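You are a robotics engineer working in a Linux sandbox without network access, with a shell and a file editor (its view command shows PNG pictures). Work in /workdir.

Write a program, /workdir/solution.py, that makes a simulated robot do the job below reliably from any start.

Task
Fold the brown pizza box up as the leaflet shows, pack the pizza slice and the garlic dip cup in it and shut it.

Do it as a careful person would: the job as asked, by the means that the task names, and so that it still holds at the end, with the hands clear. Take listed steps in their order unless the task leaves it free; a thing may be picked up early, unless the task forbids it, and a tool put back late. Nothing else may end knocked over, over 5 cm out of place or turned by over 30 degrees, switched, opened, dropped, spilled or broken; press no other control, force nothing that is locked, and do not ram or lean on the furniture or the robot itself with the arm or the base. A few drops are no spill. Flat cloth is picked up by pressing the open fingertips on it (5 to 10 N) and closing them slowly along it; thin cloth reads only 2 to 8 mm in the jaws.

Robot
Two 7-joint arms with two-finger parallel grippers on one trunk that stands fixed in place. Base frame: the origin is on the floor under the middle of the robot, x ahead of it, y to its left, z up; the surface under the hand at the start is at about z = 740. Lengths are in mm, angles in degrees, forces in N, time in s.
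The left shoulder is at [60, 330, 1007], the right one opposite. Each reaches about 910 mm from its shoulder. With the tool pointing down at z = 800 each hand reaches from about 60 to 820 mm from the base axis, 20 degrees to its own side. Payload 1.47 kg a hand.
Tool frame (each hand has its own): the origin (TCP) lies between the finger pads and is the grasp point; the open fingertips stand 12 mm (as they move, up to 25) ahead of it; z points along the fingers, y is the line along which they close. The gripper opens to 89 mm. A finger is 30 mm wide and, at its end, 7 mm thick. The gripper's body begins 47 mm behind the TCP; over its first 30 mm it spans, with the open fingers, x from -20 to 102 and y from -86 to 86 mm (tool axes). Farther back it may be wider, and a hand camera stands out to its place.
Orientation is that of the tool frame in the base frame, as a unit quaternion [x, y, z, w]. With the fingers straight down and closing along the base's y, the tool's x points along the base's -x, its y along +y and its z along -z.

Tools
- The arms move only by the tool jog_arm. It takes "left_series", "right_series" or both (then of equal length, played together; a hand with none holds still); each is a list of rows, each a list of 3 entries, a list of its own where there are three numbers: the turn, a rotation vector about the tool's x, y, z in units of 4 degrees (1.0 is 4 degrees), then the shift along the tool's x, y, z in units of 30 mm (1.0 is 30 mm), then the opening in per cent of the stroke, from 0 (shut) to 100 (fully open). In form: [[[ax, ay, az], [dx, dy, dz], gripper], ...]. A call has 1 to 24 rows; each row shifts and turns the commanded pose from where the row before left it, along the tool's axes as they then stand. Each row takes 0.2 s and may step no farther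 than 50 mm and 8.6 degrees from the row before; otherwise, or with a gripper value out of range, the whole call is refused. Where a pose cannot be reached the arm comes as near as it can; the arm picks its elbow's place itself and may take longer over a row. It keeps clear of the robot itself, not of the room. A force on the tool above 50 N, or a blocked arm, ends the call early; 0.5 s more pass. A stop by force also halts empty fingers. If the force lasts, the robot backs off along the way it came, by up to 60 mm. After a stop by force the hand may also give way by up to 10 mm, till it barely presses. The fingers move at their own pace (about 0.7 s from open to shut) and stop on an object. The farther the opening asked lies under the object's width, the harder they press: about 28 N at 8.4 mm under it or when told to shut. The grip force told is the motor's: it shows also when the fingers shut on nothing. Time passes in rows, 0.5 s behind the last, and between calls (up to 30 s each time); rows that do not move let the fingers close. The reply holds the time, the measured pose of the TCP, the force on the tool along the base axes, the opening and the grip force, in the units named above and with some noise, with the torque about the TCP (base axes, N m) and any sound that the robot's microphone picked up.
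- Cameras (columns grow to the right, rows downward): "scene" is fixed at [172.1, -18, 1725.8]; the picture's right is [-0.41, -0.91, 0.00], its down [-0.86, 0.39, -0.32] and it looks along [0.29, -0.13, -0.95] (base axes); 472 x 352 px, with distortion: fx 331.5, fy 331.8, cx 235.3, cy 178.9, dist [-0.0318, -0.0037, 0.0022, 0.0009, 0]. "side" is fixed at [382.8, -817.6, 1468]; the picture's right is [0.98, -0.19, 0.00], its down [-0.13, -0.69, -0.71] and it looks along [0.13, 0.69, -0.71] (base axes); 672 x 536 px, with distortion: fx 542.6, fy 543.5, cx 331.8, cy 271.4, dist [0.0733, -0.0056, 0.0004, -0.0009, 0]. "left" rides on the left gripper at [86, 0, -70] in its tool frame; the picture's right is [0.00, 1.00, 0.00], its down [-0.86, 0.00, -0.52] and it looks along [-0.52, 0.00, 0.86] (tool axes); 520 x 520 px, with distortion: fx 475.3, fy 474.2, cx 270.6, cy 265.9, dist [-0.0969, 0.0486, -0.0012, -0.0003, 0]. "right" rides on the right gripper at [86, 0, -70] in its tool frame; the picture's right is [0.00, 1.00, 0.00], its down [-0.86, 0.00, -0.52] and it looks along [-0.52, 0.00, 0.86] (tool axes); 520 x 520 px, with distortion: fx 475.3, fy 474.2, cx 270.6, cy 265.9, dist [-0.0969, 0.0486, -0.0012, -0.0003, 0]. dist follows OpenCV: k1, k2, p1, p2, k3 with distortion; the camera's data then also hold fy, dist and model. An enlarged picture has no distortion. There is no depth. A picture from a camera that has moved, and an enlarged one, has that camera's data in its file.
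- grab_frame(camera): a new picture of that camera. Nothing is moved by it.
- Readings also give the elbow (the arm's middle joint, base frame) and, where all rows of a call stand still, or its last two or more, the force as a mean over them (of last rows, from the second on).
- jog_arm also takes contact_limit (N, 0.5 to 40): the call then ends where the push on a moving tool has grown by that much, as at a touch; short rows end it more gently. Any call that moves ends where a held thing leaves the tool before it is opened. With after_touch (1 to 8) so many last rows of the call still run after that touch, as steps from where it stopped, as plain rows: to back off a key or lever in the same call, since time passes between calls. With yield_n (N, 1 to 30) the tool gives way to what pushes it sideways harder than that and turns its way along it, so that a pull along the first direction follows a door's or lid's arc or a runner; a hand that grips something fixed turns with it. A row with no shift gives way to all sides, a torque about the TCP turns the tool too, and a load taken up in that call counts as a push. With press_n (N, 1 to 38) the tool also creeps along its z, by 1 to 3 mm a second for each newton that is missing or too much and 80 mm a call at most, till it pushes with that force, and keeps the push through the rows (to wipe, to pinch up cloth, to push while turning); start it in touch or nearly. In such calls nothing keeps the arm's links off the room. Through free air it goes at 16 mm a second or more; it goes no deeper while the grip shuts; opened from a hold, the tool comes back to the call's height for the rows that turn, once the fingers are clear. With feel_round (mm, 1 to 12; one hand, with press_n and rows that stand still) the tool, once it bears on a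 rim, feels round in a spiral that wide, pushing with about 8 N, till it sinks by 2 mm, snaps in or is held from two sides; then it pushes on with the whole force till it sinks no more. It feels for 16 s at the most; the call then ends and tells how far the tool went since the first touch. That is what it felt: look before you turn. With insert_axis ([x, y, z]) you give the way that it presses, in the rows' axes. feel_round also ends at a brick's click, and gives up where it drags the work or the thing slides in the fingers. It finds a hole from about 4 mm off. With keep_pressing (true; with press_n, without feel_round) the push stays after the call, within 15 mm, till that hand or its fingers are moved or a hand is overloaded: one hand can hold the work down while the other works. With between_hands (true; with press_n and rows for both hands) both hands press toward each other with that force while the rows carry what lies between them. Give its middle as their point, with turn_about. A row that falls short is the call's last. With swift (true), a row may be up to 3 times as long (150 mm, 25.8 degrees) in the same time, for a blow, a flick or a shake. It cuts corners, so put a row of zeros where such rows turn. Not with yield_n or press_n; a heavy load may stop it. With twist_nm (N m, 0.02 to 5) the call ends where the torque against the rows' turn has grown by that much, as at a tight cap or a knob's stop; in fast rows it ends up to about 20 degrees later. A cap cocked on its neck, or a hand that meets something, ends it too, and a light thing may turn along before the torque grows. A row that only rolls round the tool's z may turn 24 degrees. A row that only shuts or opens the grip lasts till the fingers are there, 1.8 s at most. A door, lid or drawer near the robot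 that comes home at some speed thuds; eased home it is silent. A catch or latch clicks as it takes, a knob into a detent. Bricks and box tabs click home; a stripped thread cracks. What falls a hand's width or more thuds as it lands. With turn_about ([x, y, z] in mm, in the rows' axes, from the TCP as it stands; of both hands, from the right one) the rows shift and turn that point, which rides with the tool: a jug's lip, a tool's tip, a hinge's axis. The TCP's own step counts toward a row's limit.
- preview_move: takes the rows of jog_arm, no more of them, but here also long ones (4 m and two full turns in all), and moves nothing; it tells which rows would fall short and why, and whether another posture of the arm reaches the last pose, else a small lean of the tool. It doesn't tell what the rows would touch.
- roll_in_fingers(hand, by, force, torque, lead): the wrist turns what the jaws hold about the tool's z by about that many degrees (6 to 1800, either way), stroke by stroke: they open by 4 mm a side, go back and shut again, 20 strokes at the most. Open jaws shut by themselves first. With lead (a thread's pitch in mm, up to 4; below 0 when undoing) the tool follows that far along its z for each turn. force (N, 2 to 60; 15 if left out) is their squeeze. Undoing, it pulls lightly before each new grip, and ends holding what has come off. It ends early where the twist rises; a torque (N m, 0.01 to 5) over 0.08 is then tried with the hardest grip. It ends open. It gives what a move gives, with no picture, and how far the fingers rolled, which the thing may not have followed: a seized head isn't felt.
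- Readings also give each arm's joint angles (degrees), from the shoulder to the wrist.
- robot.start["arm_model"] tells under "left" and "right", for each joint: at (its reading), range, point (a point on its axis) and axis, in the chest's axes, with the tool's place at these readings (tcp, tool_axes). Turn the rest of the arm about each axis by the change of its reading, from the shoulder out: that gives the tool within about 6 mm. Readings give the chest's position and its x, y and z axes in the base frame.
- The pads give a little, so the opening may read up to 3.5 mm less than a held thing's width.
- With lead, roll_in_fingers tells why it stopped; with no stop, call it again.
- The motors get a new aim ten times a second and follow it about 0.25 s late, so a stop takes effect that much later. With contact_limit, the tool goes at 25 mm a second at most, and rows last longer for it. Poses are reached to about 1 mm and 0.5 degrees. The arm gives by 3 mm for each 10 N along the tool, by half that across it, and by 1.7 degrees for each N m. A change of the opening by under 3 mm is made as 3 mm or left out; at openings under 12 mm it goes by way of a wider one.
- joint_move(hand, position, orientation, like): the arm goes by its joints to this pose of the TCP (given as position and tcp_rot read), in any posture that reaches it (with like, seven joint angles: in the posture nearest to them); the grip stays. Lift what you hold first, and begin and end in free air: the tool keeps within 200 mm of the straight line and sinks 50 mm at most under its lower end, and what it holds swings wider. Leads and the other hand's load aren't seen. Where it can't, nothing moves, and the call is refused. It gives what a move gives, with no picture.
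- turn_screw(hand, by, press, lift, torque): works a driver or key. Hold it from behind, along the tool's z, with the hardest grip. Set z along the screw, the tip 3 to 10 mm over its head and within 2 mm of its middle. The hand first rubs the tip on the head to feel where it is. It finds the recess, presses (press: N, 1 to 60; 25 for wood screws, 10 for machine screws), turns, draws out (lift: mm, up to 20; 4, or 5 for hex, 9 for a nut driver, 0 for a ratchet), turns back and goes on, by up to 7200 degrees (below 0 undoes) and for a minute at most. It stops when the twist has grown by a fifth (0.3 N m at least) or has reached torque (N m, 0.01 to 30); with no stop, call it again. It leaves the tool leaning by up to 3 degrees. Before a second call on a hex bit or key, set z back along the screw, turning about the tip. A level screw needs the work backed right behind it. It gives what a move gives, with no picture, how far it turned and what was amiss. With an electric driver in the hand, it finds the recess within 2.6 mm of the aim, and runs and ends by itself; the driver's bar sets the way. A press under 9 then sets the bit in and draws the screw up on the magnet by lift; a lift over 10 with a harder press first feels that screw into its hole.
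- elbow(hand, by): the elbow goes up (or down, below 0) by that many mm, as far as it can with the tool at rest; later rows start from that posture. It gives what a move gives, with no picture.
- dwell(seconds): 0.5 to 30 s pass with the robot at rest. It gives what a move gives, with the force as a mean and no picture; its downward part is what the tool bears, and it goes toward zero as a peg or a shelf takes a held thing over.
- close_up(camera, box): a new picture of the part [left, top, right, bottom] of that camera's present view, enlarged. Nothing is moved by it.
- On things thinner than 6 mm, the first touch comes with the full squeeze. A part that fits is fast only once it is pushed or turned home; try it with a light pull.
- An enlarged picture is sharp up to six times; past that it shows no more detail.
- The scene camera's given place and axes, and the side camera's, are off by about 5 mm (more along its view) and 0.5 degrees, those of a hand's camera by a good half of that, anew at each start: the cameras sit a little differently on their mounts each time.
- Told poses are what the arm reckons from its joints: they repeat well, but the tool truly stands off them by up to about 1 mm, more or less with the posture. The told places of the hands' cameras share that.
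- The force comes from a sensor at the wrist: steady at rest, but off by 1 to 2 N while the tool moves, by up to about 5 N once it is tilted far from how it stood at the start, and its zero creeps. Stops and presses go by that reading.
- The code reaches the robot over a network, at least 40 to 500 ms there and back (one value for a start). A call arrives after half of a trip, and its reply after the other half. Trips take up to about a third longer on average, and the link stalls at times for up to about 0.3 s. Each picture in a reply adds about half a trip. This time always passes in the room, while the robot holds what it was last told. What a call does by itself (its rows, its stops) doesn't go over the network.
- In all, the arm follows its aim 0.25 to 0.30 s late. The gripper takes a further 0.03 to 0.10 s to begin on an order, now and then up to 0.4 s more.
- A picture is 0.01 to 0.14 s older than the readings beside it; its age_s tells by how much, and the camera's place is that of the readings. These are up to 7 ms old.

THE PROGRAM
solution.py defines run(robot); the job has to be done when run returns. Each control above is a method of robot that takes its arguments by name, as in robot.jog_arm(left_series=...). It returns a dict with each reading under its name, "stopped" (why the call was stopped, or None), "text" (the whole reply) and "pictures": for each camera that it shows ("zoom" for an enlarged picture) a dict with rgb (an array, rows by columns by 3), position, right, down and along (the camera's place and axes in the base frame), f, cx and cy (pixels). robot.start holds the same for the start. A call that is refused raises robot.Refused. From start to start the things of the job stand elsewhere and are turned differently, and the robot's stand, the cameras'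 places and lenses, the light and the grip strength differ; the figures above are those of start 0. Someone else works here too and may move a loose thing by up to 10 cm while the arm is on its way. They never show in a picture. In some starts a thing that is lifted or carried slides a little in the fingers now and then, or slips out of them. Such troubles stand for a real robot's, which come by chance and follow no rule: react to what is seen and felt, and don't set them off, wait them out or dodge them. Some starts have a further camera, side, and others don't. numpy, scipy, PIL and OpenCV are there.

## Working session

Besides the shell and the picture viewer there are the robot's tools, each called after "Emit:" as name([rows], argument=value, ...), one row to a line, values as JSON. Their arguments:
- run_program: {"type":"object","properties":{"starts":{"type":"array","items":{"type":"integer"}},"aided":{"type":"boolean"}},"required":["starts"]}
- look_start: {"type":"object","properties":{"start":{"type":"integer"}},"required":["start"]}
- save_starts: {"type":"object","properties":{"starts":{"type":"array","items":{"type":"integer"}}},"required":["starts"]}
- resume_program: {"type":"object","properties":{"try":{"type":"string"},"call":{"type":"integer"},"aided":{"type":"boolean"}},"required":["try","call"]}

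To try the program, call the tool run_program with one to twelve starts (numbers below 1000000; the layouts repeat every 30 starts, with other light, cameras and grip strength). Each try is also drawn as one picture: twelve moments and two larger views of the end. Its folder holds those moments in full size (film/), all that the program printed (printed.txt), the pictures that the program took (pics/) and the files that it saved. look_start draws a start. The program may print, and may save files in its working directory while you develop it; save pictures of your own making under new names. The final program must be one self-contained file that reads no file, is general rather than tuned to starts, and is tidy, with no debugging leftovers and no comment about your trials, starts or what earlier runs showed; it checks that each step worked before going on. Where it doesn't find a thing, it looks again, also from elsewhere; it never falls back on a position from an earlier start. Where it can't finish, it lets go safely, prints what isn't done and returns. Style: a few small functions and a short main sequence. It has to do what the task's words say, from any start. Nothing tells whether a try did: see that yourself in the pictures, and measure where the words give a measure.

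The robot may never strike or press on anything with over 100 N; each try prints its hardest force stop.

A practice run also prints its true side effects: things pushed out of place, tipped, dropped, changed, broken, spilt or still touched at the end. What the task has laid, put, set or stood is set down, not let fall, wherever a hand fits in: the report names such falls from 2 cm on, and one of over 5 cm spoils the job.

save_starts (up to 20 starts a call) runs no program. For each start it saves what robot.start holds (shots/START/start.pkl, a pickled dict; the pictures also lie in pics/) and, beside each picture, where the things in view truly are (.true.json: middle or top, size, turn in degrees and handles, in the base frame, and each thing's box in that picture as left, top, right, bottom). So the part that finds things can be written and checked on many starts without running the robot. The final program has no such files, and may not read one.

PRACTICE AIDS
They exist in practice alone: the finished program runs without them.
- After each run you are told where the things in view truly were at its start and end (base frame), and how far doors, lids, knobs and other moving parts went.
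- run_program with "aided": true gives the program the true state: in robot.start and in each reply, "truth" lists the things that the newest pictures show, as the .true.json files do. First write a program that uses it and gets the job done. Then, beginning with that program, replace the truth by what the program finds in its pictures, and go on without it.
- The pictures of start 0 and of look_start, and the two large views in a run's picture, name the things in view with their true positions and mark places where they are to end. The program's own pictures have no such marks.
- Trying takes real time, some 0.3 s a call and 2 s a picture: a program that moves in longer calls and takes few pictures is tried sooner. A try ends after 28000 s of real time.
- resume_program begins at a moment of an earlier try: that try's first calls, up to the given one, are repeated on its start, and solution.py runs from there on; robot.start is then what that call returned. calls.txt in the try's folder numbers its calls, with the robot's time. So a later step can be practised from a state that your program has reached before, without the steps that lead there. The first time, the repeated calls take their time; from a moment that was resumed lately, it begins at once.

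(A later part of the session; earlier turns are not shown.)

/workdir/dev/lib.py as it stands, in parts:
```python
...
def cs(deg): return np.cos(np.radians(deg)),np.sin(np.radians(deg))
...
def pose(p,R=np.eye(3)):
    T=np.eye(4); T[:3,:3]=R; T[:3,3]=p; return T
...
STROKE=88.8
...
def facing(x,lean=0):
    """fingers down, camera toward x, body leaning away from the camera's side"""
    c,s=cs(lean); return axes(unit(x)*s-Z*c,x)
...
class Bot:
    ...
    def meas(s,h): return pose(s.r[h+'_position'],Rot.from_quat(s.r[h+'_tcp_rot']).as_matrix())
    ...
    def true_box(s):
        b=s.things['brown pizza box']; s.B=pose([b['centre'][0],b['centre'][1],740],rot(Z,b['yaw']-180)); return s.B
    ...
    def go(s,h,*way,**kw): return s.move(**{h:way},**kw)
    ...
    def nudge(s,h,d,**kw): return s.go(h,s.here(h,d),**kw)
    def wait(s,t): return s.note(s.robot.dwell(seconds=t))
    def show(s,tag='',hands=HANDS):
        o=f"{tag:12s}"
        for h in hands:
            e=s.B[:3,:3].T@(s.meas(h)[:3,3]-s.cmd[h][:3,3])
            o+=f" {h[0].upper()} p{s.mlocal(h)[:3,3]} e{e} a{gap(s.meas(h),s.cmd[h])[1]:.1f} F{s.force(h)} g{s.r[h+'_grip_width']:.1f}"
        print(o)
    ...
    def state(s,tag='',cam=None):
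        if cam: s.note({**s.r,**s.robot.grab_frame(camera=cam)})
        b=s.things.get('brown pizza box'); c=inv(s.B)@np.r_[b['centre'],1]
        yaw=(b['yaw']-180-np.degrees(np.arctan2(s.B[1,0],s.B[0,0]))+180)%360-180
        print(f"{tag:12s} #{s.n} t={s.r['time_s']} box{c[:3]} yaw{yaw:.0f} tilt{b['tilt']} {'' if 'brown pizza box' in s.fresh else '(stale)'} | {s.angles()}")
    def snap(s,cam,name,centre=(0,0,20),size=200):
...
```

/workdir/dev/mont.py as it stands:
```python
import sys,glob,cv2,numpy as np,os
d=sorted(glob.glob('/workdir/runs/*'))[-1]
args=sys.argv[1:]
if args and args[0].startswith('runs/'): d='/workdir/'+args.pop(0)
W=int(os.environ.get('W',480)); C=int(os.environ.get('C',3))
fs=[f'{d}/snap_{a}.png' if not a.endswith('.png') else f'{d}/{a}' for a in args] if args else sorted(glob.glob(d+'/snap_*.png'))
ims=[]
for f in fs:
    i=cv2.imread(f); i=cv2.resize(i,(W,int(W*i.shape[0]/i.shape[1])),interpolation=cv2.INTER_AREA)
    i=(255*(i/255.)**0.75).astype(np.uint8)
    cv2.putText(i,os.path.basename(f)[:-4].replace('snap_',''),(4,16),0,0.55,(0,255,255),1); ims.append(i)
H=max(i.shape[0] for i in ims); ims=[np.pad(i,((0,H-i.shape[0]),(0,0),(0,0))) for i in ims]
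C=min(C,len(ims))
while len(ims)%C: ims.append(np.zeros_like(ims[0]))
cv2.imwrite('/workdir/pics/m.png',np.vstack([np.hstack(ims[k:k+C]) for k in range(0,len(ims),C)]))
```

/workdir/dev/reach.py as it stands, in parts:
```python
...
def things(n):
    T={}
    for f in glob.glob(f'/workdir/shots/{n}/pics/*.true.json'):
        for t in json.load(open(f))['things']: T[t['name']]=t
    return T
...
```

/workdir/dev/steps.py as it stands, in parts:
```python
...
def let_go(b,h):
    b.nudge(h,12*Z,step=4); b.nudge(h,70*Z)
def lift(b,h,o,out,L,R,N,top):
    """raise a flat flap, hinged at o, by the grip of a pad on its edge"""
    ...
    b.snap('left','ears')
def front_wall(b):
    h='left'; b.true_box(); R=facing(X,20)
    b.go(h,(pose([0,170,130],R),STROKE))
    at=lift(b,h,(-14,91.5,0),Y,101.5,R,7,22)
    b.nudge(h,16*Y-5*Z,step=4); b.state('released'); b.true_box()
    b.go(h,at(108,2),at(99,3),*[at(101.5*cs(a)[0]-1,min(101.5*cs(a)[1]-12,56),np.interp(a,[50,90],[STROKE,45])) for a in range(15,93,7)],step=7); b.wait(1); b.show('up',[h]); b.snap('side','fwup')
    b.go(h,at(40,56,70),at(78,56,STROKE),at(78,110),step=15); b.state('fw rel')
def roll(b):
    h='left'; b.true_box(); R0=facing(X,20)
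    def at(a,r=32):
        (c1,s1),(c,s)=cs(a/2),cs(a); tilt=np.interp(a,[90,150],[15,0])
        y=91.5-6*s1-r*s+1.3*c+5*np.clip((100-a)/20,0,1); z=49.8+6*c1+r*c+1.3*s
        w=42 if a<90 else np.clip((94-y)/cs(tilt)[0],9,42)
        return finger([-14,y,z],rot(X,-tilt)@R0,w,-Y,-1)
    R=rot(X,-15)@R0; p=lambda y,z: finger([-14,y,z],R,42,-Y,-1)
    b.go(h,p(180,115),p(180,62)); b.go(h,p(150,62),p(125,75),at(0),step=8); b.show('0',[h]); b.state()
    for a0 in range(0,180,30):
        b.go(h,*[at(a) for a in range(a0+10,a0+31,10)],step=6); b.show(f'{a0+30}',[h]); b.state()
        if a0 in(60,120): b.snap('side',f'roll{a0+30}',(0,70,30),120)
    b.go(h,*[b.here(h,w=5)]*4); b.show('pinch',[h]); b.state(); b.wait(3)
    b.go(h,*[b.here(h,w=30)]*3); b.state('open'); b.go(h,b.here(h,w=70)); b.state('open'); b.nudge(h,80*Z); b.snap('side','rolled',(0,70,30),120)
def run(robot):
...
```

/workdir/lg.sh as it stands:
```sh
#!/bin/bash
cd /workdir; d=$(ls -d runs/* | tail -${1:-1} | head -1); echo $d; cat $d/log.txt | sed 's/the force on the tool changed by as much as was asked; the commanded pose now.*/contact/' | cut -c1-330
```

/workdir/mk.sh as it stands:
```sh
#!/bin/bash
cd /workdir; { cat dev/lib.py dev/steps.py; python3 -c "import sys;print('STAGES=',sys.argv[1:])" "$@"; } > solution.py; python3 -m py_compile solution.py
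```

Emit:
run_program(starts=[1], aided=true)

```text
start 1: the program ran to its end; ended at 175 s after 86 calls; force stops 0; side effects: lunch box is still touched; picture: runs/021_start1/film.png
truly, at the start (base frame, mm): brown pizza box middle [450.0, -114.0, 741.0], turned 177.0 degrees; pizza slice middle [629.0, 47.0, 750.0], turned 40.0 degrees; brown pizza box inside top [449.0, -116.0, 743.0], turned 177.0 degrees; garlic dip cup middle [530.0, 166.0, 752.0], turned -55.0 degrees; brown pizza box back wall middle [443.0, -229.0, 741.0], turned to -0.0 degrees (shut 90.0, open 0.0); brown pizza box inner wall middle [459.0, 56.0, 741.0], turned to 0.0 degrees (shut 90.0, open 0.0); brown pizza box right side middle [339.0, -108.0, 741.0], turned to 0.0 degrees (shut 90.0, open 0.0); brown pizza box right back ear middle [333.0, -223.0, 741.0], turned to 0.0 degrees (shut 90.0, open 0.0); brown pizza box wall top middle [457.0, 29.0, 741.0], turned to -0.0 degrees (shut 90.0, open 0.0); brown pizza box left side middle [560.0, -120.0, 741.0], turned to 0.0 degrees (shut 90.0, open 0.0); brown pizza box left back ear middle [554.0, -235.0, 741.0], turned to 0.0 degrees (shut 90.0, open 0.0); brown pizza box front wall middle [456.0, 2.0, 741.0], turned to -0.0 degrees (shut 90.0, open 0.0); brown pizza box right front ear middle [345.0, 9.0, 741.0], turned to -0.0 degrees (shut 90.0, open 0.0); brown pizza box lid middle [437.0, -340.0, 741.0], turned to 0.0 degrees (shut 90.0, open 0.0); brown pizza box right lid wing middle [337.0, -338.0, 741.0], turned to 0.0 degrees (shut 90.0, open 0.0); brown pizza box left front ear middle [566.0, -2.0, 741.0], turned to -0.0 degrees (shut 90.0, open 0.0)
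truly, at the end (base frame, mm): brown pizza box middle [448.0, -111.0, 741.0], turned 177.0 degrees; pizza slice middle [629.0, 47.0, 750.0], turned 40.0 degrees; brown pizza box inside top [448.0, -113.0, 743.0], turned 177.0 degrees; garlic dip cup middle [530.0, 166.0, 752.0], turned -55.0 degrees; brown pizza box back wall middle [443.0, -227.0, 742.0], turned to 0.4 degrees (shut 90.0, open 0.0); brown pizza box left back ear middle [535.0, -231.0, 765.0], turned to -0.5 degrees (shut 90.0, open 0.0); brown pizza box right back ear middle [350.0, -222.0, 765.0], turned to -1.1 degrees (shut 90.0, open 0.0); brown pizza box right front ear middle [389.0, -17.0, 772.0], turned to 82.8 degrees (shut 90.0, open 0.0); brown pizza box left side middle [541.0, -116.0, 765.0], turned to 76.3 degrees (shut 90.0, open 0.0); brown pizza box right side middle [356.0, -107.0, 765.0], turned to 76.5 degrees (shut 90.0, open 0.0); brown pizza box left front ear middle [517.0, -24.0, 772.0], turned to 84.1 degrees (shut 90.0, open 0.0); brown pizza box front wall middle [454.0, 4.0, 742.0], turned to 0.1 degrees (shut 90.0, open 0.0); brown pizza box wall top middle [455.0, 31.0, 742.0], turned to 7.4 degrees (shut 90.0, open 0.0); brown pizza box inner wall middle [457.0, 58.0, 745.0], turned to -1.5 degrees (shut 90.0, open 0.0); brown pizza box lid middle [437.0, -337.0, 742.0], turned to -0.4 degrees (shut 90.0, open 0.0); brown pizza box left lid wing middle [538.0, -346.0, 742.0], turned to 0.0 degrees (shut 90.0, open 0.0)
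truly, parts that move: brown pizza box back wall turns from 90 (shut) to 0 (open) degrees: -0 at the start, -0 to 0.4 on the way, 0.4 at the end; brown pizza box inner wall turns from 90 (shut) to 0 (open) degrees: 0 at the start, -1.6 to 10.9 on the way, -1.5 at the end; brown pizza box right side turns from 90 (shut) to 0 (open) degrees: 0 at the start, 0 to 135.8 on the way, 76.5 at the end; brown pizza box right back ear turns from 90 (shut) to 0 (open) degrees: 0 at the start, -2.6 to 0 on the way, -1.1 at the end; brown pizza box wall top turns from 90 (shut) to 0 (open) degrees: -0 at the start, -0.3 to 12 on the way, 7.4 at the end; brown pizza box left side turns from 90 (shut) to 0 (open) degrees: 0 at the start, 0 to 134.4 on the way, 76.3 at the end; brown pizza box left back ear turns from 90 (shut) to 0 (open) degrees: 0 at the start, -0.5 to 0.2 on the way, -0.5 at the end; brown pizza box front wall turns from 90 (shut) to 0 (open) degrees: -0 at the start, -0 to 12.3 on the way, 0.1 at the end
```

```bash
cd /workdir; ./lg.sh 1; W=480 C=3 python3 dev/mont.py
```

```text
runs/021_start1
hold[ 0.1 -0.1  0.2] L p[-0.4 40.9 29. ] e[ 5.8 -5.  18.4] a1.6 F[-1.1 -1.2 29.3] g46.1
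keep         L p[-0.5 40.8 28.9] e[0. 0. 0.] a0.0 F[-1.4 -0.7 32.8] g46.3
 lift z0=0.0 F0=[ 0.5 -0.1 -0.2] F=[-11.9  -0.    3.7]
  z=6.9 F=[-10.1  -2.3  -1.8] Rs=9
  z=12.5 F=[-10.5   0.6  -2.9] Rs=15
  z=19.3 F=[-11.2   0.   -1.1] Rs=24
  z=24.4 F=[-12.5  -0.1   1.1] Rs=30
  z=30.1 F=[-12.2  -0.    3.3] Rs=39
released     #17 t=29.9 box[4.  0.2 1. ] yaw1 tilt0  | Rs=15
bent         R p[-15.9 -22.3  47.5] e[-2.6 -0.1  0.6] a0.8 F[-4.6 -0.4  3.3] g88.8
             #20 t=41.1 box[ 0. -0.  1.] yaw0 tilt0  | Rs=136 Rfe=-3 Rbe=-3
side         #21 t=43.8 box[ 0. -0.  1.] yaw0 tilt0  | Rs=77 Rfe=-1 Rbe=-1
 lift z0=-0.3 F0=[ 0.1  0.  -0.3] F=[11.9 -0.4  2.8]
  z=6.8 F=[ 9.8 -2.  -1.6] Rs=77 Ls=8 Rfe=-1 Rbe=-1
  z=12.5 F=[11.7 -1.2 -2.4] Rs=77 Ls=15 Rfe=-1 Rbe=-1
  z=17.6 F=[12.3 -1.  -0.7] Rs=77 Ls=22 Rfe=-1 Rbe=-1
  z=23.3 F=[11.9 -0.1  0.6] Rs=77 Ls=29 Rfe=-1 Rbe=-1
  z=28.8 F=[12.7  0.9  3.2] Rs=77 Ls=37 Rfe=-1 Rbe=-1
released     #32 t=60.8 box[-4.  -0.1  1. ] yaw-1 tilt0  | Rs=77 Ls=15 Rfe=-1 Rbe=-1
bent         R p[ 15.7 -22.4  49.3] e[ 2.4 -0.2  2.4] a0.6 F[3.  0.4 2.9] g88.8
             #35 t=71.8 box[0. 0. 1.] yaw0 tilt0  | Rs=77 Ls=134 Rfe=-1 Rbe=-1
side         #36 t=75.2 box[0. 0. 1.] yaw0 tilt0  | Rs=77 Ls=77 Rfe=-1 Lfe=-1 Rbe=-1
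   stopped: stopped in row 2 (left hand): the held thing left the tool; the commanded pose is now the measured one
sides        #39 t=79.1 box[-2.2  2.9  2. ] yaw0 tilt0  | Rs=77 Ls=76 Rfe=-1 Rbe=-1
hold[ 0.1 -0.3 -0.2] R p[  0.8 -66.2  29.1] e[ 2.7  1.9 11. ] a0.6 F[ 0.3 -0.1 29.4] g45.6
keep         R p[  0.9 -66.3  29. ] e[0. 0. 0.] a0.0 F[ 0.1 -0.1 29.6] g45.6
ear          L p[-77.6  84.7  52.7] e[-0.7  0.2  0.2] a0.1 F[-0.8  0.5 -0.4] g22.1
             #49 t=100.1 box[-0.  0.  1.] yaw0 tilt0  | Rs=88 Ls=76 Rfe=145 Rbe=-1
ear          #50 t=103.1 box[-0.  0.  1.] yaw0 tilt0  | Rs=76 Ls=76 Rfe=83 Rbe=-1
ear          L p[77.7 85.6 52.9] e[0.8 1.1 0.4] a0.4 F[ 2.1  2.2 -0.6] g20.9
             #53 t=113.9 box[-0.  0.  1.] yaw0 tilt0  | Rs=76 Ls=90 Rfe=83 Lfe=147 Rbe=-1
ear          #54 t=116.8 box[-0.  0.  1.] yaw0 tilt0  | Rs=76 Ls=76 Rfe=83 Lfe=84 Rbe=-1
ears         #55 t=116.8 box[-0.  0.  1.] yaw0 tilt0  | Rs=76 Ls=76 Rfe=83 Lfe=84 Rbe=-1
 lift z0=0.7 F0=[0.  0.  0.1] F=[1.  7.6 1.7]
  z=9.5 F=[-0.2  6.6  0. ] Rs=76 Ls=76 Rfe=83 Lfe=84 fw=3 wt=3 iw=2 Rbe=-1
  z=19.8 F=[0.2 6.5 0.2] Rs=76 Ls=76 Rfe=83 Lfe=84 fw=6 wt=6 iw=5 Rbe=-1
  z=30.1 F=[-1.9  6.2  0.2] Rs=76 Ls=76 Rfe=83 Lfe=84 fw=10 wt=9 iw=8 Rbe=-1
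  z=38.7 F=[-0.4  6.6  0.9] Rs=76 Ls=76 Rfe=83 Lfe=84 fw=12 wt=12 iw=11 Rbe=-1
released     #65 t=134.7 box[-0.  0.  1.] yaw0 tilt0  | Rs=76 Ls=76 Rfe=83 Lfe=84 fw=1 Rbe=-1
up           L p[-7.7 64.7 84. ] e[ 0.3 -0.7 -0.1] a0.3 F[ 0.1  0.1 -0.3] g45.1
fwup         #69 t=144.1 box[ 0.1 -1.   1. ] yaw0 tilt0  | Rs=76 Ls=76 Rfe=83 Lfe=84 wt=7 iw=-2 Rbe=-1
fw rel       #70 t=147.2 box[ 0.1 -1.   1. ] yaw0 tilt0  | Rs=76 Ls=76 Rfe=83 Lfe=84 wt=7 iw=-2 Rbe=-1
0            L p[ -7.8 125.3 108.8] e[ 0.3  0.  -0.2] a0.3 F[ 0.2 -0.2  0. ] g42.0
             #72 t=152.2 box[0. 0. 1.] yaw0 tilt0  | Rs=76 Ls=76 Rfe=83 Lfe=84 wt=7 iw=-2 Rbe=-1
30           L p[ -8.  107.4 105.3] e[ 0.  -0.1  0.2] a0.3 F[0.4 0.2 0.1] g42.0
             #73 t=154.2 box[0. 0. 1.] yaw0 tilt0  | Rs=76 Ls=76 Rfe=83 Lfe=84 wt=7 iw=-2 Rbe=-1
60           L p[-8.1 93.6 93.2] e[-0.  -0.2 -0.1] a0.3 F[ 0.2  0.1 -0.2] g42.0
             #74 t=156.2 box[0. 0. 1.] yaw0 tilt0  | Rs=76 Ls=76 Rfe=83 Lfe=84 wt=7 iw=-2 Rbe=-1
90           L p[-7.6 82.5 76.7] e[ 0.5 -0.6 -0.7] a0.3 F[0.1 0.  0.1] g37.7
             #75 t=158.2 box[0. 0. 1.] yaw0 tilt0  | Rs=76 Ls=76 Rfe=83 Lfe=84 wt=7 iw=-2 Rbe=-1
roll90       #76 t=158.2 box[0. 0. 1.] yaw0 tilt0  | Rs=76 Ls=76 Rfe=83 Lfe=84 wt=7 iw=-2 Rbe=-1
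120          L p[-7.7 79.6 62.9] e[ 0.5 -0.  -0.3] a0.1 F[ 0.2 -0.1  0. ] g36.7
             #77 t=160.6 box[-0.1  1.   1. ] yaw0 tilt0  | Rs=76 Ls=76 Rfe=83 Lfe=84 wt=7 iw=-2 Rbe=-1
150          L p[-7.9 81.7 52.7] e[ 0.6  0.4 -0.2] a0.3 F[0.4 0.1 0.2] g25.7
             #78 t=162.1 box[-0.1  1.   1. ] yaw0 tilt0  | Rs=76 Ls=76 Rfe=83 Lfe=84 wt=7 iw=-2 Rbe=-1
roll150      #79 t=162.1 box[-0.1  1.   1. ] yaw0 tilt0  | Rs=76 Ls=76 Rfe=83 Lfe=84 wt=7 iw=-2 Rbe=-1
180          L p[-8.4 88.5 46.3] e[-0.  -0.6 -0.1] a0.1 F[ 0.3 -0.1  0. ] g9.1
             #80 t=163.9 box[-0.1  1.   1. ] yaw0 tilt0  | Rs=76 Ls=76 Rfe=83 Lfe=84 wt=7 iw=-2 Rbe=-1
pinch        L p[-8.3 89.3 46. ] e[ 0.2  0.2 -0.4] a0.1 F[ 0.3 -0.1  0. ] g5.5
             #81 t=166.0 box[-0.1  1.   1. ] yaw0 tilt0  | Rs=76 Ls=76 Rfe=83 Lfe=84 wt=7 iw=-2 Rbe=-1
open         #83 t=171.3 box[-0.1  1.   1. ] yaw0 tilt0  | Rs=76 Ls=76 Rfe=83 Lfe=84 wt=7 iw=-2 Rbe=-1
open         #84 t=172.8 box[-0.1  1.   1. ] yaw0 tilt0  | Rs=76 Ls=76 Rfe=83 Lfe=84 wt=7 iw=-2 Rbe=-1
rolled       #86 t=174.1 box[-0.1  1.   1. ] yaw0 tilt0  | Rs=76 Ls=76 Rfe=83 Lfe=84 wt=7 iw=-2 Rbe=-1
```

```bash
cd /workdir; python3 - <<'EOF'
s=open('dev/steps.py').read()
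i=s.index('def front_wall'); j=s.index('def roll(')
s=s[:i]+'''def front_wall(b):
    h='left'; b.true_box(); R=facing(X,20)
    b.go(h,(pose([0,170,130],R),STROKE))
    at=lift(b,h,(-14,91.5,0),Y,101.5,R,7,16)
    for a0 in(24,38):
        b.go(h,*[at(96.5*cs(a)[0],96.5*cs(a)[1]) for a in range(a0,a0+14,4)],step=4); b.show('arc',[h]); b.state()
    b.go(h,at(80,58),at(104,20),step=10); b.state('released')
    b.go(h,at(90,20),at(60,34,70),step=7); b.show('60',[h]); b.state()
    b.go(h,at(30,42,45),step=7); b.show('30',[h]); b.state()
    b.go(h,at(1,44,45),step=7); b.wait(2); b.show('up',[h]); b.snap('side','fwup')
    b.go(h,at(40,50,70),at(78,56,STROKE),at(78,110),step=15); b.state('fw rel')
'''+s[j:]
s=s.replace("b.nudge(h,12*Z,step=4); b.nudge(h,70*Z)","b.nudge(h,12*Z,step=4); b.nudge(h,20*Z); b.cmd[h]=b.meas(h); b.nudge(h,55*Z)")
open('dev/steps.py','w').write(s)
EOF
./mk.sh front_wall roll; sed -n 53,57p runs/021_start1/calls.txt
```

```text
53 113.9 s dwell
54 116.8 s jog_arm
55 117.0 s grab_frame
56 120.6 s jog_arm
57 122.0 s jog_arm
```

Emit:
resume_program(try="021_start1", call=54, aided=true)

```text
start 1: the program ran to its end; ended at 178 s after 34 calls; force stops 0; side effects: lunch box is still touched; picture: runs/022_start1/film.png
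truly, at the start (base frame, mm): brown pizza box middle [450.0, -114.0, 741.0], turned 177.0 degrees; pizza slice middle [629.0, 47.0, 750.0], turned 40.0 degrees; brown pizza box inside top [449.0, -116.0, 743.0], turned 177.0 degrees; garlic dip cup middle [530.0, 166.0, 752.0], turned -55.0 degrees; brown pizza box back wall middle [443.0, -229.0, 741.0], turned to -0.0 degrees (shut 90.0, open 0.0); brown pizza box inner wall middle [459.0, 56.0, 741.0], turned to 0.0 degrees (shut 90.0, open 0.0); brown pizza box right side middle [339.0, -108.0, 741.0], turned to 0.0 degrees (shut 90.0, open 0.0); brown pizza box right back ear middle [333.0, -223.0, 741.0], turned to 0.0 degrees (shut 90.0, open 0.0); brown pizza box wall top middle [457.0, 29.0, 741.0], turned to -0.0 degrees (shut 90.0, open 0.0); brown pizza box left side middle [560.0, -120.0, 741.0], turned to 0.0 degrees (shut 90.0, open 0.0); brown pizza box left back ear middle [554.0, -235.0, 741.0], turned to 0.0 degrees (shut 90.0, open 0.0); brown pizza box front wall middle [456.0, 2.0, 741.0], turned to -0.0 degrees (shut 90.0, open 0.0); brown pizza box right front ear middle [345.0, 9.0, 741.0], turned to -0.0 degrees (shut 90.0, open 0.0); brown pizza box lid middle [437.0, -340.0, 741.0], turned to 0.0 degrees (shut 90.0, open 0.0); brown pizza box right lid wing middle [337.0, -338.0, 741.0], turned to 0.0 degrees (shut 90.0, open 0.0); brown pizza box left front ear middle [566.0, -2.0, 741.0], turned to -0.0 degrees (shut 90.0, open 0.0)
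truly, at the end (base frame, mm): brown pizza box middle [448.0, -111.0, 741.0], turned 177.0 degrees; pizza slice middle [629.0, 47.0, 750.0], turned 40.0 degrees; brown pizza box inside top [448.0, -113.0, 743.0], turned 177.0 degrees; garlic dip cup middle [530.0, 166.0, 752.0], turned -55.0 degrees; brown pizza box back wall middle [443.0, -227.0, 742.0], turned to 0.3 degrees (shut 90.0, open 0.0); brown pizza box left back ear middle [535.0, -231.0, 765.0], turned to -0.5 degrees (shut 90.0, open 0.0); brown pizza box right back ear middle [350.0, -222.0, 765.0], turned to -1.1 degrees (shut 90.0, open 0.0); brown pizza box right front ear middle [389.0, -16.0, 772.0], turned to 82.8 degrees (shut 90.0, open 0.0); brown pizza box left side middle [541.0, -116.0, 765.0], turned to 76.3 degrees (shut 90.0, open 0.0); brown pizza box right side middle [356.0, -107.0, 765.0], turned to 76.5 degrees (shut 90.0, open 0.0); brown pizza box left front ear middle [517.0, -23.0, 772.0], turned to 84.1 degrees (shut 90.0, open 0.0); brown pizza box front wall middle [454.0, 4.0, 742.0], turned to 1.2 degrees (shut 90.0, open 0.0); brown pizza box wall top middle [456.0, 32.0, 743.0], turned to -0.7 degrees (shut 90.0, open 0.0); brown pizza box inner wall middle [457.0, 59.0, 743.0], turned to -0.4 degrees (shut 90.0, open 0.0); brown pizza box lid middle [437.0, -337.0, 742.0], turned to -0.3 degrees (shut 90.0, open 0.0); brown pizza box left lid wing middle [538.0, -345.0, 742.0], turned to -0.0 degrees (shut 90.0, open 0.0)
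truly, parts that move: brown pizza box back wall turns from 90 (shut) to 0 (open) degrees: -0 at the start, -0 to 0.3 on the way, 0.3 at the end; brown pizza box inner wall turns from 90 (shut) to 0 (open) degrees: 0 at the start, -0.4 to 8.2 on the way, -0.4 at the end; brown pizza box right side turns from 90 (shut) to 0 (open) degrees: 0 at the start, 0 to 135.8 on the way, 76.5 at the end; brown pizza box right back ear turns from 90 (shut) to 0 (open) degrees: 0 at the start, -2.6 to 0 on the way, -1.1 at the end; brown pizza box wall top turns from 90 (shut) to 0 (open) degrees: -0 at the start, -0.7 to 9 on the way, -0.7 at the end; brown pizza box left side turns from 90 (shut) to 0 (open) degrees: 0 at the start, 0 to 134.4 on the way, 76.3 at the end; brown pizza box left back ear turns from 90 (shut) to 0 (open) degrees: 0 at the start, -0.5 to 0.2 on the way, -0.5 at the end; brown pizza box front wall turns from 90 (shut) to 0 (open) degrees: -0 at the start, -0 to 10.3 on the way, 1.2 at the end
```

```bash
cd /workdir; ./lg.sh 1; W=480 C=2 python3 dev/mont.py
```

```text
runs/022_start1
 lift z0=0.3 F0=[ 0.1 -0.1 -0.5] F=[-0.8  7.4  3. ]
  z=10.1 F=[0.1 6.8 0.5] Rs=76 Ls=76 Rfe=83 Lfe=84 fw=3 wt=3 iw=3 Rbe=-1
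  z=21.0 F=[-0.   6.2  0.9] Rs=76 Ls=76 Rfe=83 Lfe=84 fw=7 wt=6 iw=5 Rbe=-1
  z=31.8 F=[-0.9  6.4  1.2] Rs=76 Ls=76 Rfe=83 Lfe=84 fw=10 wt=9 iw=8 Rbe=-1
arc          L p[ -3.3 125.7  76.2] e[ 0.9 -0.1  1.1] a0.3 F[ 0.2 -0.4  0. ] g86.9
             #9 t=133.3 box[-0.  0.  1.] yaw0 tilt0  | Rs=76 Ls=76 Rfe=83 Lfe=84 fw=1 wt=-1 Rbe=-1
arc          L p[ -3.8 109.9  93. ] e[0.4 0.1 0.7] a0.4 F[ 0.3  0.  -0.1] g86.9
             #10 t=135.5 box[-0.  0.  1.] yaw0 tilt0  | Rs=76 Ls=76 Rfe=83 Lfe=84 fw=1 wt=-1 Rbe=-1
released     #11 t=137.9 box[-0.  0.  1.] yaw0 tilt0  | Rs=76 Ls=76 Rfe=83 Lfe=84 fw=1 wt=-1 Rbe=-1
60           L p[ -5.8 117.4  58.2] e[0.4 0.1 0.6] a0.2 F[0.3 0.1 0. ] g69.6
             #12 t=140.1 box[-0.  0.  1.] yaw0 tilt0  | Rs=76 Ls=76 Rfe=83 Lfe=84 fw=1 wt=-1 Rbe=-1
30           L p[ -7.4 100.4  70.8] e[0.6 0.4 0.7] a0.3 F[0.3 0.2 0.2] g44.9
             #13 t=141.7 box[-0.  0.  1.] yaw0 tilt0  | Rs=76 Ls=76 Rfe=83 Lfe=84 fw=1 wt=-1 Rbe=-1
up           L p[-6.8 71.5 72.8] e[1.2 0.6 0.7] a0.3 F[0.4 0.1 0. ] g44.9
fwup         #17 t=146.3 box[-0.  0.  1.] yaw0 tilt0  | Rs=76 Ls=76 Rfe=83 Lfe=84 fw=1 wt=-1 Rbe=-1
fw rel       #18 t=149.6 box[-0.  0.  1.] yaw0 tilt0  | Rs=76 Ls=76 Rfe=83 Lfe=84 fw=1 wt=-1 Rbe=-1
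0            L p[ -6.8 126.1 109.9] e[1.3 0.9 0.9] a0.3 F[0.3 0.1 0.3] g41.5
             #20 t=154.8 box[-0.  0.  1.] yaw0 tilt0  | Rs=76 Ls=76 Rfe=83 Lfe=84 fw=1 wt=-1 Rbe=-1
30           L p[ -6.9 108.2 105.8] e[1.2 0.7 0.7] a0.3 F[ 0.2 -0.1  0.1] g41.5
             #21 t=156.8 box[-0.  0.  1.] yaw0 tilt0  | Rs=76 Ls=76 Rfe=83 Lfe=84 fw=1 wt=-1 Rbe=-1
60           L p[-6.7 95.1 94.1] e[1.4 1.2 0.8] a0.3 F[0.1 0.  0. ] g41.5
             #22 t=158.8 box[-0.  0.  1.] yaw0 tilt0  | Rs=76 Ls=76 Rfe=83 Lfe=84 fw=1 wt=-1 Rbe=-1
90           L p[-7.1 84.  78. ] e[1.1 1.  0.6] a0.3 F[ 0.  -0.3  0.1] g37.7
             #23 t=161.4 box[-0.  0.  1.] yaw0 tilt0  | Rs=76 Ls=76 Rfe=83 Lfe=84 fw=1 wt=-1 Rbe=-1
roll90       #24 t=161.4 box[-0.  0.  1.] yaw0 tilt0  | Rs=76 Ls=76 Rfe=83 Lfe=84 fw=1 wt=-1 Rbe=-1
120          L p[-7.1 80.2 64. ] e[1.1 0.6 0.8] a0.1 F[0.3 0.2 0. ] g36.5
             #25 t=163.8 box[-0.  0.  1.] yaw0 tilt0  | Rs=76 Ls=76 Rfe=83 Lfe=84 fw=1 wt=-1 Rbe=-1
150          L p[-6.7 82.  53.7] e[1.8 0.7 0.8] a0.3 F[0.5 0.2 0.5] g25.7
             #26 t=165.2 box[-0.  0.  1.] yaw0 tilt0  | Rs=76 Ls=76 Rfe=83 Lfe=84 fw=1 wt=-1 Rbe=-1
roll150      #27 t=165.2 box[-0.  0.  1.] yaw0 tilt0  | Rs=76 Ls=76 Rfe=83 Lfe=84 fw=1 wt=-1 Rbe=-1
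180          L p[-7.5 89.3 47.1] e[1.  0.2 0.7] a0.3 F[0.4 0.  0.3] g10.1
             #28 t=167.0 box[-0.  0.  1.] yaw0 tilt0  | Rs=76 Ls=76 Rfe=83 Lfe=84 fw=1 wt=-1 Rbe=-1
pinch        L p[-7.2 89.2 46.7] e[1.3 0.1 0.3] a0.2 F[ 0.2 -0.1  0. ] g4.1
             #29 t=169.0 box[-0.  0.  1.] yaw0 tilt0  | Rs=76 Ls=76 Rfe=83 Lfe=84 fw=1 wt=-1 Rbe=-1
open         #31 t=174.4 box[-0.  0.  1.] yaw0 tilt0  | Rs=76 Ls=76 Rfe=83 Lfe=84 fw=1 wt=-1 Rbe=-1
open         #32 t=175.9 box[-0.  0.  1.] yaw0 tilt0  | Rs=76 Ls=76 Rfe=83 Lfe=84 fw=1 wt=-1 Rbe=-1
rolled       #34 t=177.3 box[-0.  0.  1.] yaw0 tilt0  | Rs=76 Ls=76 Rfe=83 Lfe=84 fw=1 wt=-1 Rbe=-1
```

View /workdir/pics/m.png

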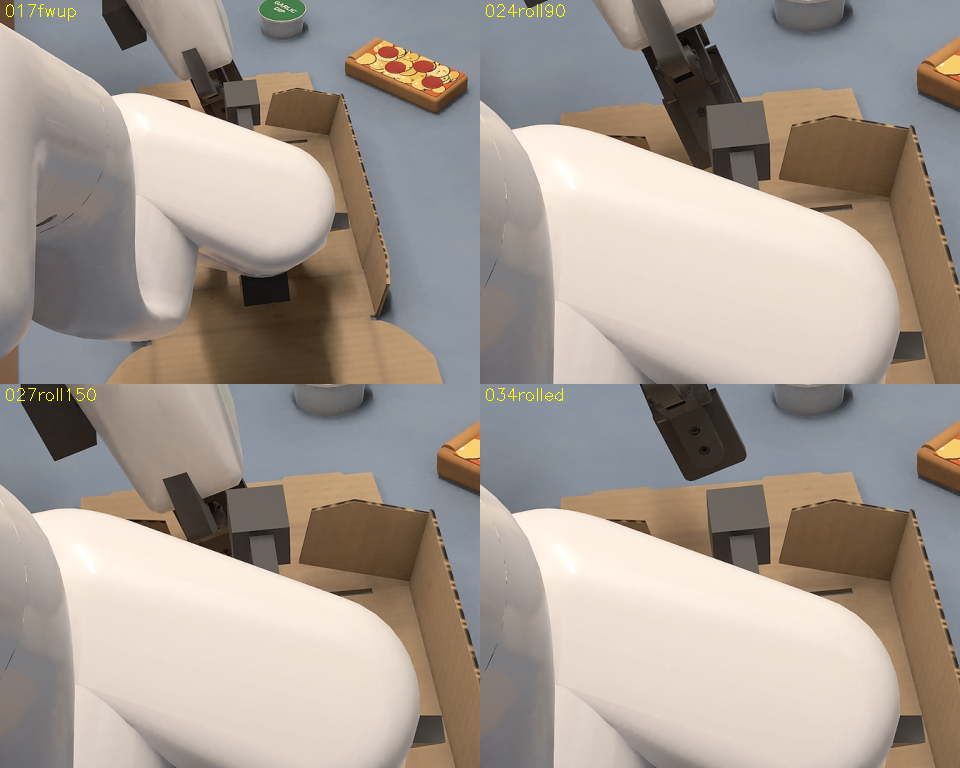

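```bash
cd /workdir; python3 - <<'EOF'
s=open('dev/steps.py').read()
i=s.index('def front_wall'); j=s.index('def roll(')
s=s[:i]+'''def front_wall(b):
    h='left'; b.true_box(); R=facing(X,20)
    b.go(h,(pose([0,170,130],R),STROKE))
    at0=lift(b,h,(-14,143,0),Y,50,R,11,46); at=lambda y,*k: at0(y-51.5,*k)
    b.go(h,at(92,36),at(106,22),at(106,3),step=10); b.state('released'); b.true_box()
    if b.things['inner wall']['now']<3: raise SystemExit
    b.go(h,at(98,3),at(93,10),at(87,20),step=5); b.show('87',[h]); b.state()
    b.go(h,at(76,30),at(60,38,70),step=7); b.show('60',[h]); b.state()
    b.go(h,at(30,42,45),step=7); b.show('30',[h]); b.state()
    b.go(h,at(1,44,45),step=7); b.wait(2); b.show('up',[h]); b.snap('left','fwup')
    b.go(h,at(40,50,70),at(78,56,STROKE),at(78,110),step=15); b.state('fw rel')
'''+s[j:]
s=s.replace("b.snap('side',f'roll{a0+30}',(0,70,30),120)","b.snap('left',f'roll{a0+30}')").replace("b.snap('side','rolled',(0,70,30),120)","b.snap('left','rolled')")
open('dev/steps.py','w').write(s)
EOF
./mk.sh front_wall roll
```

```text
(no output)
```

Emit:
resume_program(try="021_start1", call=54, aided=true)

```text
start 1: the program ran to its end; ended at 136 s after 12 calls; force stops 0; side effects: lunch box is still touched; picture: runs/023_start1/film.png
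truly, at the start (base frame, mm): brown pizza box middle [450.0, -114.0, 741.0], turned 177.0 degrees; pizza slice middle [629.0, 47.0, 750.0], turned 40.0 degrees; brown pizza box inside top [449.0, -116.0, 743.0], turned 177.0 degrees; garlic dip cup middle [530.0, 166.0, 752.0], turned -55.0 degrees; brown pizza box back wall middle [443.0, -229.0, 741.0], turned to -0.0 degrees (shut 90.0, open 0.0); brown pizza box inner wall middle [459.0, 56.0, 741.0], turned to 0.0 degrees (shut 90.0, open 0.0); brown pizza box right side middle [339.0, -108.0, 741.0], turned to 0.0 degrees (shut 90.0, open 0.0); brown pizza box right back ear middle [333.0, -223.0, 741.0], turned to 0.0 degrees (shut 90.0, open 0.0); brown pizza box wall top middle [457.0, 29.0, 741.0], turned to -0.0 degrees (shut 90.0, open 0.0); brown pizza box left side middle [560.0, -120.0, 741.0], turned to 0.0 degrees (shut 90.0, open 0.0); brown pizza box left back ear middle [554.0, -235.0, 741.0], turned to 0.0 degrees (shut 90.0, open 0.0); brown pizza box front wall middle [456.0, 2.0, 741.0], turned to -0.0 degrees (shut 90.0, open 0.0); brown pizza box right front ear middle [345.0, 9.0, 741.0], turned to -0.0 degrees (shut 90.0, open 0.0); brown pizza box lid middle [437.0, -340.0, 741.0], turned to 0.0 degrees (shut 90.0, open 0.0); brown pizza box right lid wing middle [337.0, -338.0, 741.0], turned to 0.0 degrees (shut 90.0, open 0.0); brown pizza box left front ear middle [566.0, -2.0, 741.0], turned to -0.0 degrees (shut 90.0, open 0.0)
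truly, at the end (base frame, mm): brown pizza box middle [448.0, -113.0, 741.0], turned 177.0 degrees; pizza slice middle [629.0, 47.0, 750.0], turned 40.0 degrees; brown pizza box inside top [448.0, -115.0, 743.0], turned 177.0 degrees; garlic dip cup middle [530.0, 166.0, 752.0], turned -55.0 degrees; brown pizza box inner wall middle [457.0, 56.0, 748.0], turned to 1.4 degrees (shut 90.0, open 0.0); brown pizza box wall top middle [456.0, 30.0, 742.0], turned to 10.9 degrees (shut 90.0, open 0.0); brown pizza box front wall middle [454.0, 3.0, 742.0], turned to -0.0 degrees (shut 90.0, open 0.0); brown pizza box back wall middle [443.0, -229.0, 741.0], turned to 0.3 degrees (shut 90.0, open 0.0); brown pizza box right front ear middle [389.0, -18.0, 772.0], turned to 82.9 degrees (shut 90.0, open 0.0); brown pizza box left front ear middle [517.0, -25.0, 772.0], turned to 84.1 degrees (shut 90.0, open 0.0); brown pizza box left back ear middle [535.0, -233.0, 765.0], turned to -0.5 degrees (shut 90.0, open 0.0); brown pizza box right back ear middle [350.0, -223.0, 765.0], turned to -1.1 degrees (shut 90.0, open 0.0); brown pizza box left side middle [540.0, -118.0, 765.0], turned to 76.4 degrees (shut 90.0, open 0.0); brown pizza box right side middle [356.0, -108.0, 765.0], turned to 76.5 degrees (shut 90.0, open 0.0); brown pizza box lid middle [437.0, -339.0, 742.0], turned to -0.3 degrees (shut 90.0, open 0.0); brown pizza box left lid wing middle [537.0, -347.0, 742.0], turned to 0.0 degrees (shut 90.0, open 0.0)
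truly, parts that move: brown pizza box back wall turns from 90 (shut) to 0 (open) degrees: -0 at the start, -0 to 0.3 on the way, 0.3 at the end; brown pizza box inner wall turns from 90 (shut) to 0 (open) degrees: 0 at the start, 0 to 15.3 on the way, 1.4 at the end; brown pizza box right side turns from 90 (shut) to 0 (open) degrees: 0 at the start, 0 to 76.5 on the way, 76.5 at the end; brown pizza box right back ear turns from 90 (shut) to 0 (open) degrees: 0 at the start, -1.1 to 0 on the way, -1.1 at the end; brown pizza box wall top turns from 90 (shut) to 0 (open) degrees: -0 at the start, -0 to 31.1 on the way, 10.9 at the end; brown pizza box left side turns from 90 (shut) to 0 (open) degrees: 0 at the start, 0 to 76.4 on the way, 76.4 at the end; brown pizza box left back ear turns from 90 (shut) to 0 (open) degrees: 0 at the start, -0.5 to 0 on the way, -0.5 at the end; brown pizza box front wall turns from 90 (shut) to 0 (open) degrees: -0 at the start, -0 to 2.7 on the way, -0 at the end
```

```bash
cd /workdir; ./lg.sh 1; W=400 C=2 python3 dev/mont.py
```

```text
runs/023_start1
 lift z0=0.3 F0=[ 0.1 -0.1 -0.5] F=[ 0.7 12.3  2.4]
  z=7.5 F=[-0.3 10.4  0.8] Rs=76 Ls=76 Rfe=83 Lfe=84 fw=1 wt=3 iw=3 Rbe=-1
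  z=16.0 F=[-1.8 11.9  2.1] Rs=76 Ls=76 Rfe=83 Lfe=84 fw=2 wt=8 iw=8 Rbe=-1
  z=23.7 F=[-1.  12.3  3. ] Rs=76 Ls=76 Rfe=83 Lfe=84 fw=2 wt=12 iw=12 Rbe=-1
  z=30.0 F=[ 0.7 11.2  3.7] Rs=76 Ls=76 Rfe=83 Lfe=84 fw=3 wt=17 iw=15 Rbe=-1
  z=36.2 F=[-0.6  8.8  4.5] Rs=76 Ls=76 Rfe=83 Lfe=84 wt=31 iw=15 Rbe=-1
released     #12 t=136.1 box[ 0.1 -2.   1. ] yaw0 tilt0  | Rs=76 Ls=76 Rfe=83 Lfe=84 wt=11 iw=1 Rbe=-1Traceback (most recent call last):
  File "/workdir/dev/mont.py", line 12, in <module>
    H=max(i.shape[0] for i in ims); ims=[np.pad(i,((0,H-i.shape[0]),(0,0),(0,0))) for i in ims]
ValueError: max() iterable argument is empty
```

```bash
cd /workdir; sed -i "s/if b.things\['inner wall'\]\['now'\]<3/if b.things['inner wall']['now']+b.things['wall top']['now']<5/" dev/steps.py; ./mk.sh front_wall roll
```

```text
(no output)
```

Emit:
resume_program(try="021_start1", call=54, aided=true)

```text
start 1: the program ran to its end; ended at 178 s after 35 calls; force stops 0; side effects: lunch box is still touched; picture: runs/024_start1/film.png
truly, at the start (base frame, mm): brown pizza box middle [450.0, -114.0, 741.0], turned 177.0 degrees; pizza slice middle [629.0, 47.0, 750.0], turned 40.0 degrees; brown pizza box inside top [449.0, -116.0, 743.0], turned 177.0 degrees; garlic dip cup middle [530.0, 166.0, 752.0], turned -55.0 degrees; brown pizza box back wall middle [443.0, -229.0, 741.0], turned to -0.0 degrees (shut 90.0, open 0.0); brown pizza box inner wall middle [459.0, 56.0, 741.0], turned to 0.0 degrees (shut 90.0, open 0.0); brown pizza box right side middle [339.0, -108.0, 741.0], turned to 0.0 degrees (shut 90.0, open 0.0); brown pizza box right back ear middle [333.0, -223.0, 741.0], turned to 0.0 degrees (shut 90.0, open 0.0); brown pizza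 box wall top middle [457.0, 29.0, 741.0], turned to -0.0 degrees (shut 90.0, open 0.0); brown pizza box left side middle [560.0, -120.0, 741.0], turned to 0.0 degrees (shut 90.0, open 0.0); brown pizza box left back ear middle [554.0, -235.0, 741.0], turned to 0.0 degrees (shut 90.0, open 0.0); brown pizza box front wall middle [456.0, 2.0, 741.0], turned to -0.0 degrees (shut 90.0, open 0.0); brown pizza box right front ear middle [345.0, 9.0, 741.0], turned to -0.0 degrees (shut 90.0, open 0.0); brown pizza box lid middle [437.0, -340.0, 741.0], turned to 0.0 degrees (shut 90.0, open 0.0); brown pizza box right lid wing middle [337.0, -338.0, 741.0], turned to 0.0 degrees (shut 90.0, open 0.0); brown pizza box left front ear middle [566.0, -2.0, 741.0], turned to -0.0 degrees (shut 90.0, open 0.0)
truly, at the end (base frame, mm): brown pizza box middle [449.0, -113.0, 741.0], turned 177.0 degrees; pizza slice middle [629.0, 47.0, 750.0], turned 40.0 degrees; brown pizza box inside top [448.0, -114.0, 743.0], turned 177.0 degrees; garlic dip cup middle [530.0, 166.0, 752.0], turned -55.0 degrees; brown pizza box back wall middle [443.0, -228.0, 742.0], turned to 0.3 degrees (shut 90.0, open 0.0); brown pizza box left back ear middle [535.0, -232.0, 765.0], turned to -0.5 degrees (shut 90.0, open 0.0); brown pizza box right back ear middle [350.0, -223.0, 765.0], turned to -1.1 degrees (shut 90.0, open 0.0); brown pizza box right front ear middle [389.0, -18.0, 772.0], turned to 82.9 degrees (shut 90.0, open 0.0); brown pizza box left side middle [541.0, -117.0, 765.0], turned to 76.3 degrees (shut 90.0, open 0.0); brown pizza box right side middle [356.0, -108.0, 765.0], turned to 76.5 degrees (shut 90.0, open 0.0); brown pizza box inner wall middle [456.0, 41.0, 770.0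], turned to 2.6 degrees (shut 90.0, open 0.0); brown pizza box left front ear middle [517.0, -25.0, 772.0], turned to 84.1 degrees (shut 90.0, open 0.0); brown pizza box front wall middle [454.0, 3.0, 742.0], turned to 2.0 degrees (shut 90.0, open 0.0); brown pizza box wall top middle [455.0, 29.0, 746.0], turned to 57.7 degrees (shut 90.0, open 0.0); brown pizza box lid middle [438.0, -339.0, 742.0], turned to -0.3 degrees (shut 90.0, open 0.0); brown pizza box left lid wing middle [538.0, -347.0, 742.0], turned to -0.0 degrees (shut 90.0, open 0.0)
truly, parts that move: brown pizza box back wall turns from 90 (shut) to 0 (open) degrees: -0 at the start, -0 to 0.3 on the way, 0.3 at the end; brown pizza box inner wall turns from 90 (shut) to 0 (open) degrees: 0 at the start, 0 to 15.7 on the way, 2.6 at the end; brown pizza box right side turns from 90 (shut) to 0 (open) degrees: 0 at the start, 0 to 76.5 on the way, 76.5 at the end; brown pizza box right back ear turns from 90 (shut) to 0 (open) degrees: 0 at the start, -1.1 to 0 on the way, -1.1 at the end; brown pizza box wall top turns from 90 (shut) to 0 (open) degrees: -0 at the start, -0 to 93 on the way, 57.7 at the end; brown pizza box left side turns from 90 (shut) to 0 (open) degrees: 0 at the start, 0 to 76.4 on the way, 76.3 at the end; brown pizza box left back ear turns from 90 (shut) to 0 (open) degrees: 0 at the start, -0.5 to 0 on the way, -0.5 at the end; brown pizza box front wall turns from 90 (shut) to 0 (open) degrees: -0 at the start, -0.1 to 15.9 on the way, 2 at the end
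```

```bash
cd /workdir; ./lg.sh 1 | tail -n +8; W=400 C=2 python3 dev/mont.py
```

```text
  z=40.8 F=[-0.6  9.8  7.5] Rs=76 Ls=76 Rfe=83 Lfe=84 wt=39 iw=16 Rbe=-1
released     #12 t=136.9 box[ 0.1 -2.   1. ] yaw0 tilt0  | Rs=76 Ls=76 Rfe=83 Lfe=84 wt=16 iw=2 Rbe=-1
87           L p[ -3.3 137.4  38.4] e[ 0.9  2.7 -0. ] a0.5 F[0.  4.9 1.3] g88.1
             #13 t=139.2 box[-0.  0.  1.] yaw0 tilt0  | Rs=76 Ls=76 Rfe=83 Lfe=84 fw=1 wt=30 iw=10 Rbe=-1
60           L p[ -5.1 117.6  62.1] e[1.1 0.3 0.5] a0.5 F[1.3 2.7 0.6] g70.8
             #14 t=141.2 box[-0.  0.  1.] yaw0 tilt0  | Rs=76 Ls=76 Rfe=83 Lfe=84 fw=8 wt=56 iw=14 Rbe=-1
30           L p[ -7.1 101.3  70.7] e[0.9 1.3 0.6] a0.5 F[1.3 3.7 0. ] g46.1
             #15 t=142.6 box[-0.  0.  1.] yaw0 tilt0  | Rs=76 Ls=76 Rfe=83 Lfe=84 fw=16 wt=93 iw=12 Rbe=-1
up           L p[-7.  69.8 72.5] e[ 1.  -1.1  0.4] a0.3 F[ 0.3 -0.1  0.4] g45.1
fwup         #18 t=147.2 box[-0.  0.  1.] yaw0 tilt0  | Rs=76 Ls=76 Rfe=83 Lfe=84 fw=2 wt=58 iw=3 Rbe=-1
fw rel       #19 t=150.2 box[-0.  0.  1.] yaw0 tilt0  | Rs=76 Ls=76 Rfe=83 Lfe=84 fw=2 wt=58 iw=3 Rbe=-1
0            L p[ -7.4 125.2 109.8] e[ 0.7 -0.   0.8] a0.2 F[ 0.2 -0.2 -0.2] g41.5
             #21 t=155.4 box[-0.  0.  1.] yaw0 tilt0  | Rs=76 Ls=76 Rfe=83 Lfe=84 fw=2 wt=58 iw=3 Rbe=-1
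30           L p[ -7.6 106.8 105.7] e[ 0.5 -0.6  0.6] a0.2 F[0.3 0.1 0. ] g41.5
             #22 t=157.5 box[-0.  0.  1.] yaw0 tilt0  | Rs=76 Ls=76 Rfe=83 Lfe=84 fw=2 wt=58 iw=3 Rbe=-1
60           L p[-7.5 92.7 94.1] e[ 0.6 -1.1  0.8] a0.2 F[0.2 0.  0. ] g41.5
             #23 t=159.5 box[-0.  0.  1.] yaw0 tilt0  | Rs=76 Ls=76 Rfe=83 Lfe=84 fw=2 wt=58 iw=3 Rbe=-1
90           L p[-7.8 82.3 78.1] e[ 0.4 -0.8  0.7] a0.2 F[0.2 0.2 0.1] g37.7
             #24 t=162.0 box[-0.  0.  1.] yaw0 tilt0  | Rs=76 Ls=76 Rfe=83 Lfe=84 fw=2 wt=58 iw=3 Rbe=-1
roll90       #25 t=162.0 box[-0.  0.  1.] yaw0 tilt0  | Rs=76 Ls=76 Rfe=83 Lfe=84 fw=2 wt=58 iw=3 Rbe=-1
120          L p[-7.  79.  64.1] e[ 1.1 -0.6  0.9] a0.4 F[ 0.2 -0.2  0.2] g36.5
             #26 t=164.4 box[-0.  0.  1.] yaw0 tilt0  | Rs=76 Ls=76 Rfe=83 Lfe=84 fw=2 wt=58 iw=3 Rbe=-1
150          L p[-8.  81.1 53.3] e[ 0.5 -0.2  0.4] a0.2 F[ 0.2 -0.2 -0.1] g25.2
             #27 t=165.9 box[-0.  0.  1.] yaw0 tilt0  | Rs=76 Ls=76 Rfe=83 Lfe=84 fw=2 wt=58 iw=3 Rbe=-1
roll150      #28 t=165.9 box[-0.  0.  1.] yaw0 tilt0  | Rs=76 Ls=76 Rfe=83 Lfe=84 fw=2 wt=58 iw=3 Rbe=-1
180          L p[-7.6 88.7 47.2] e[ 0.9 -0.4  0.8] a0.2 F[ 0.2 -0.2  0.1] g10.1
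             #29 t=167.7 box[-0.  0.  1.] yaw0 tilt0  | Rs=76 Ls=76 Rfe=83 Lfe=84 fw=2 wt=58 iw=3 Rbe=-1
pinch        L p[-7.7 88.4 46.7] e[ 0.7 -0.7  0.3] a0.1 F[ 0.1 -0.3  0.2] g4.1
             #30 t=169.5 box[-0.  0.  1.] yaw0 tilt0  | Rs=76 Ls=76 Rfe=83 Lfe=84 fw=2 wt=58 iw=3 Rbe=-1
open         #32 t=175.1 box[1.  0.1 1. ] yaw0 tilt0  | Rs=76 Ls=76 Rfe=83 Lfe=84 fw=2 wt=58 iw=3 Rbe=-1
open         #33 t=176.5 box[1.  0.1 1. ] yaw0 tilt0  | Rs=76 Ls=76 Rfe=83 Lfe=84 fw=2 wt=58 iw=3 Rbe=-1
rolled       #35 t=177.7 box[1.  0.1 1. ] yaw0 tilt0  | Rs=76 Ls=76 Rfe=83 Lfe=84 fw=2 wt=58 iw=3 Rbe=-1
```

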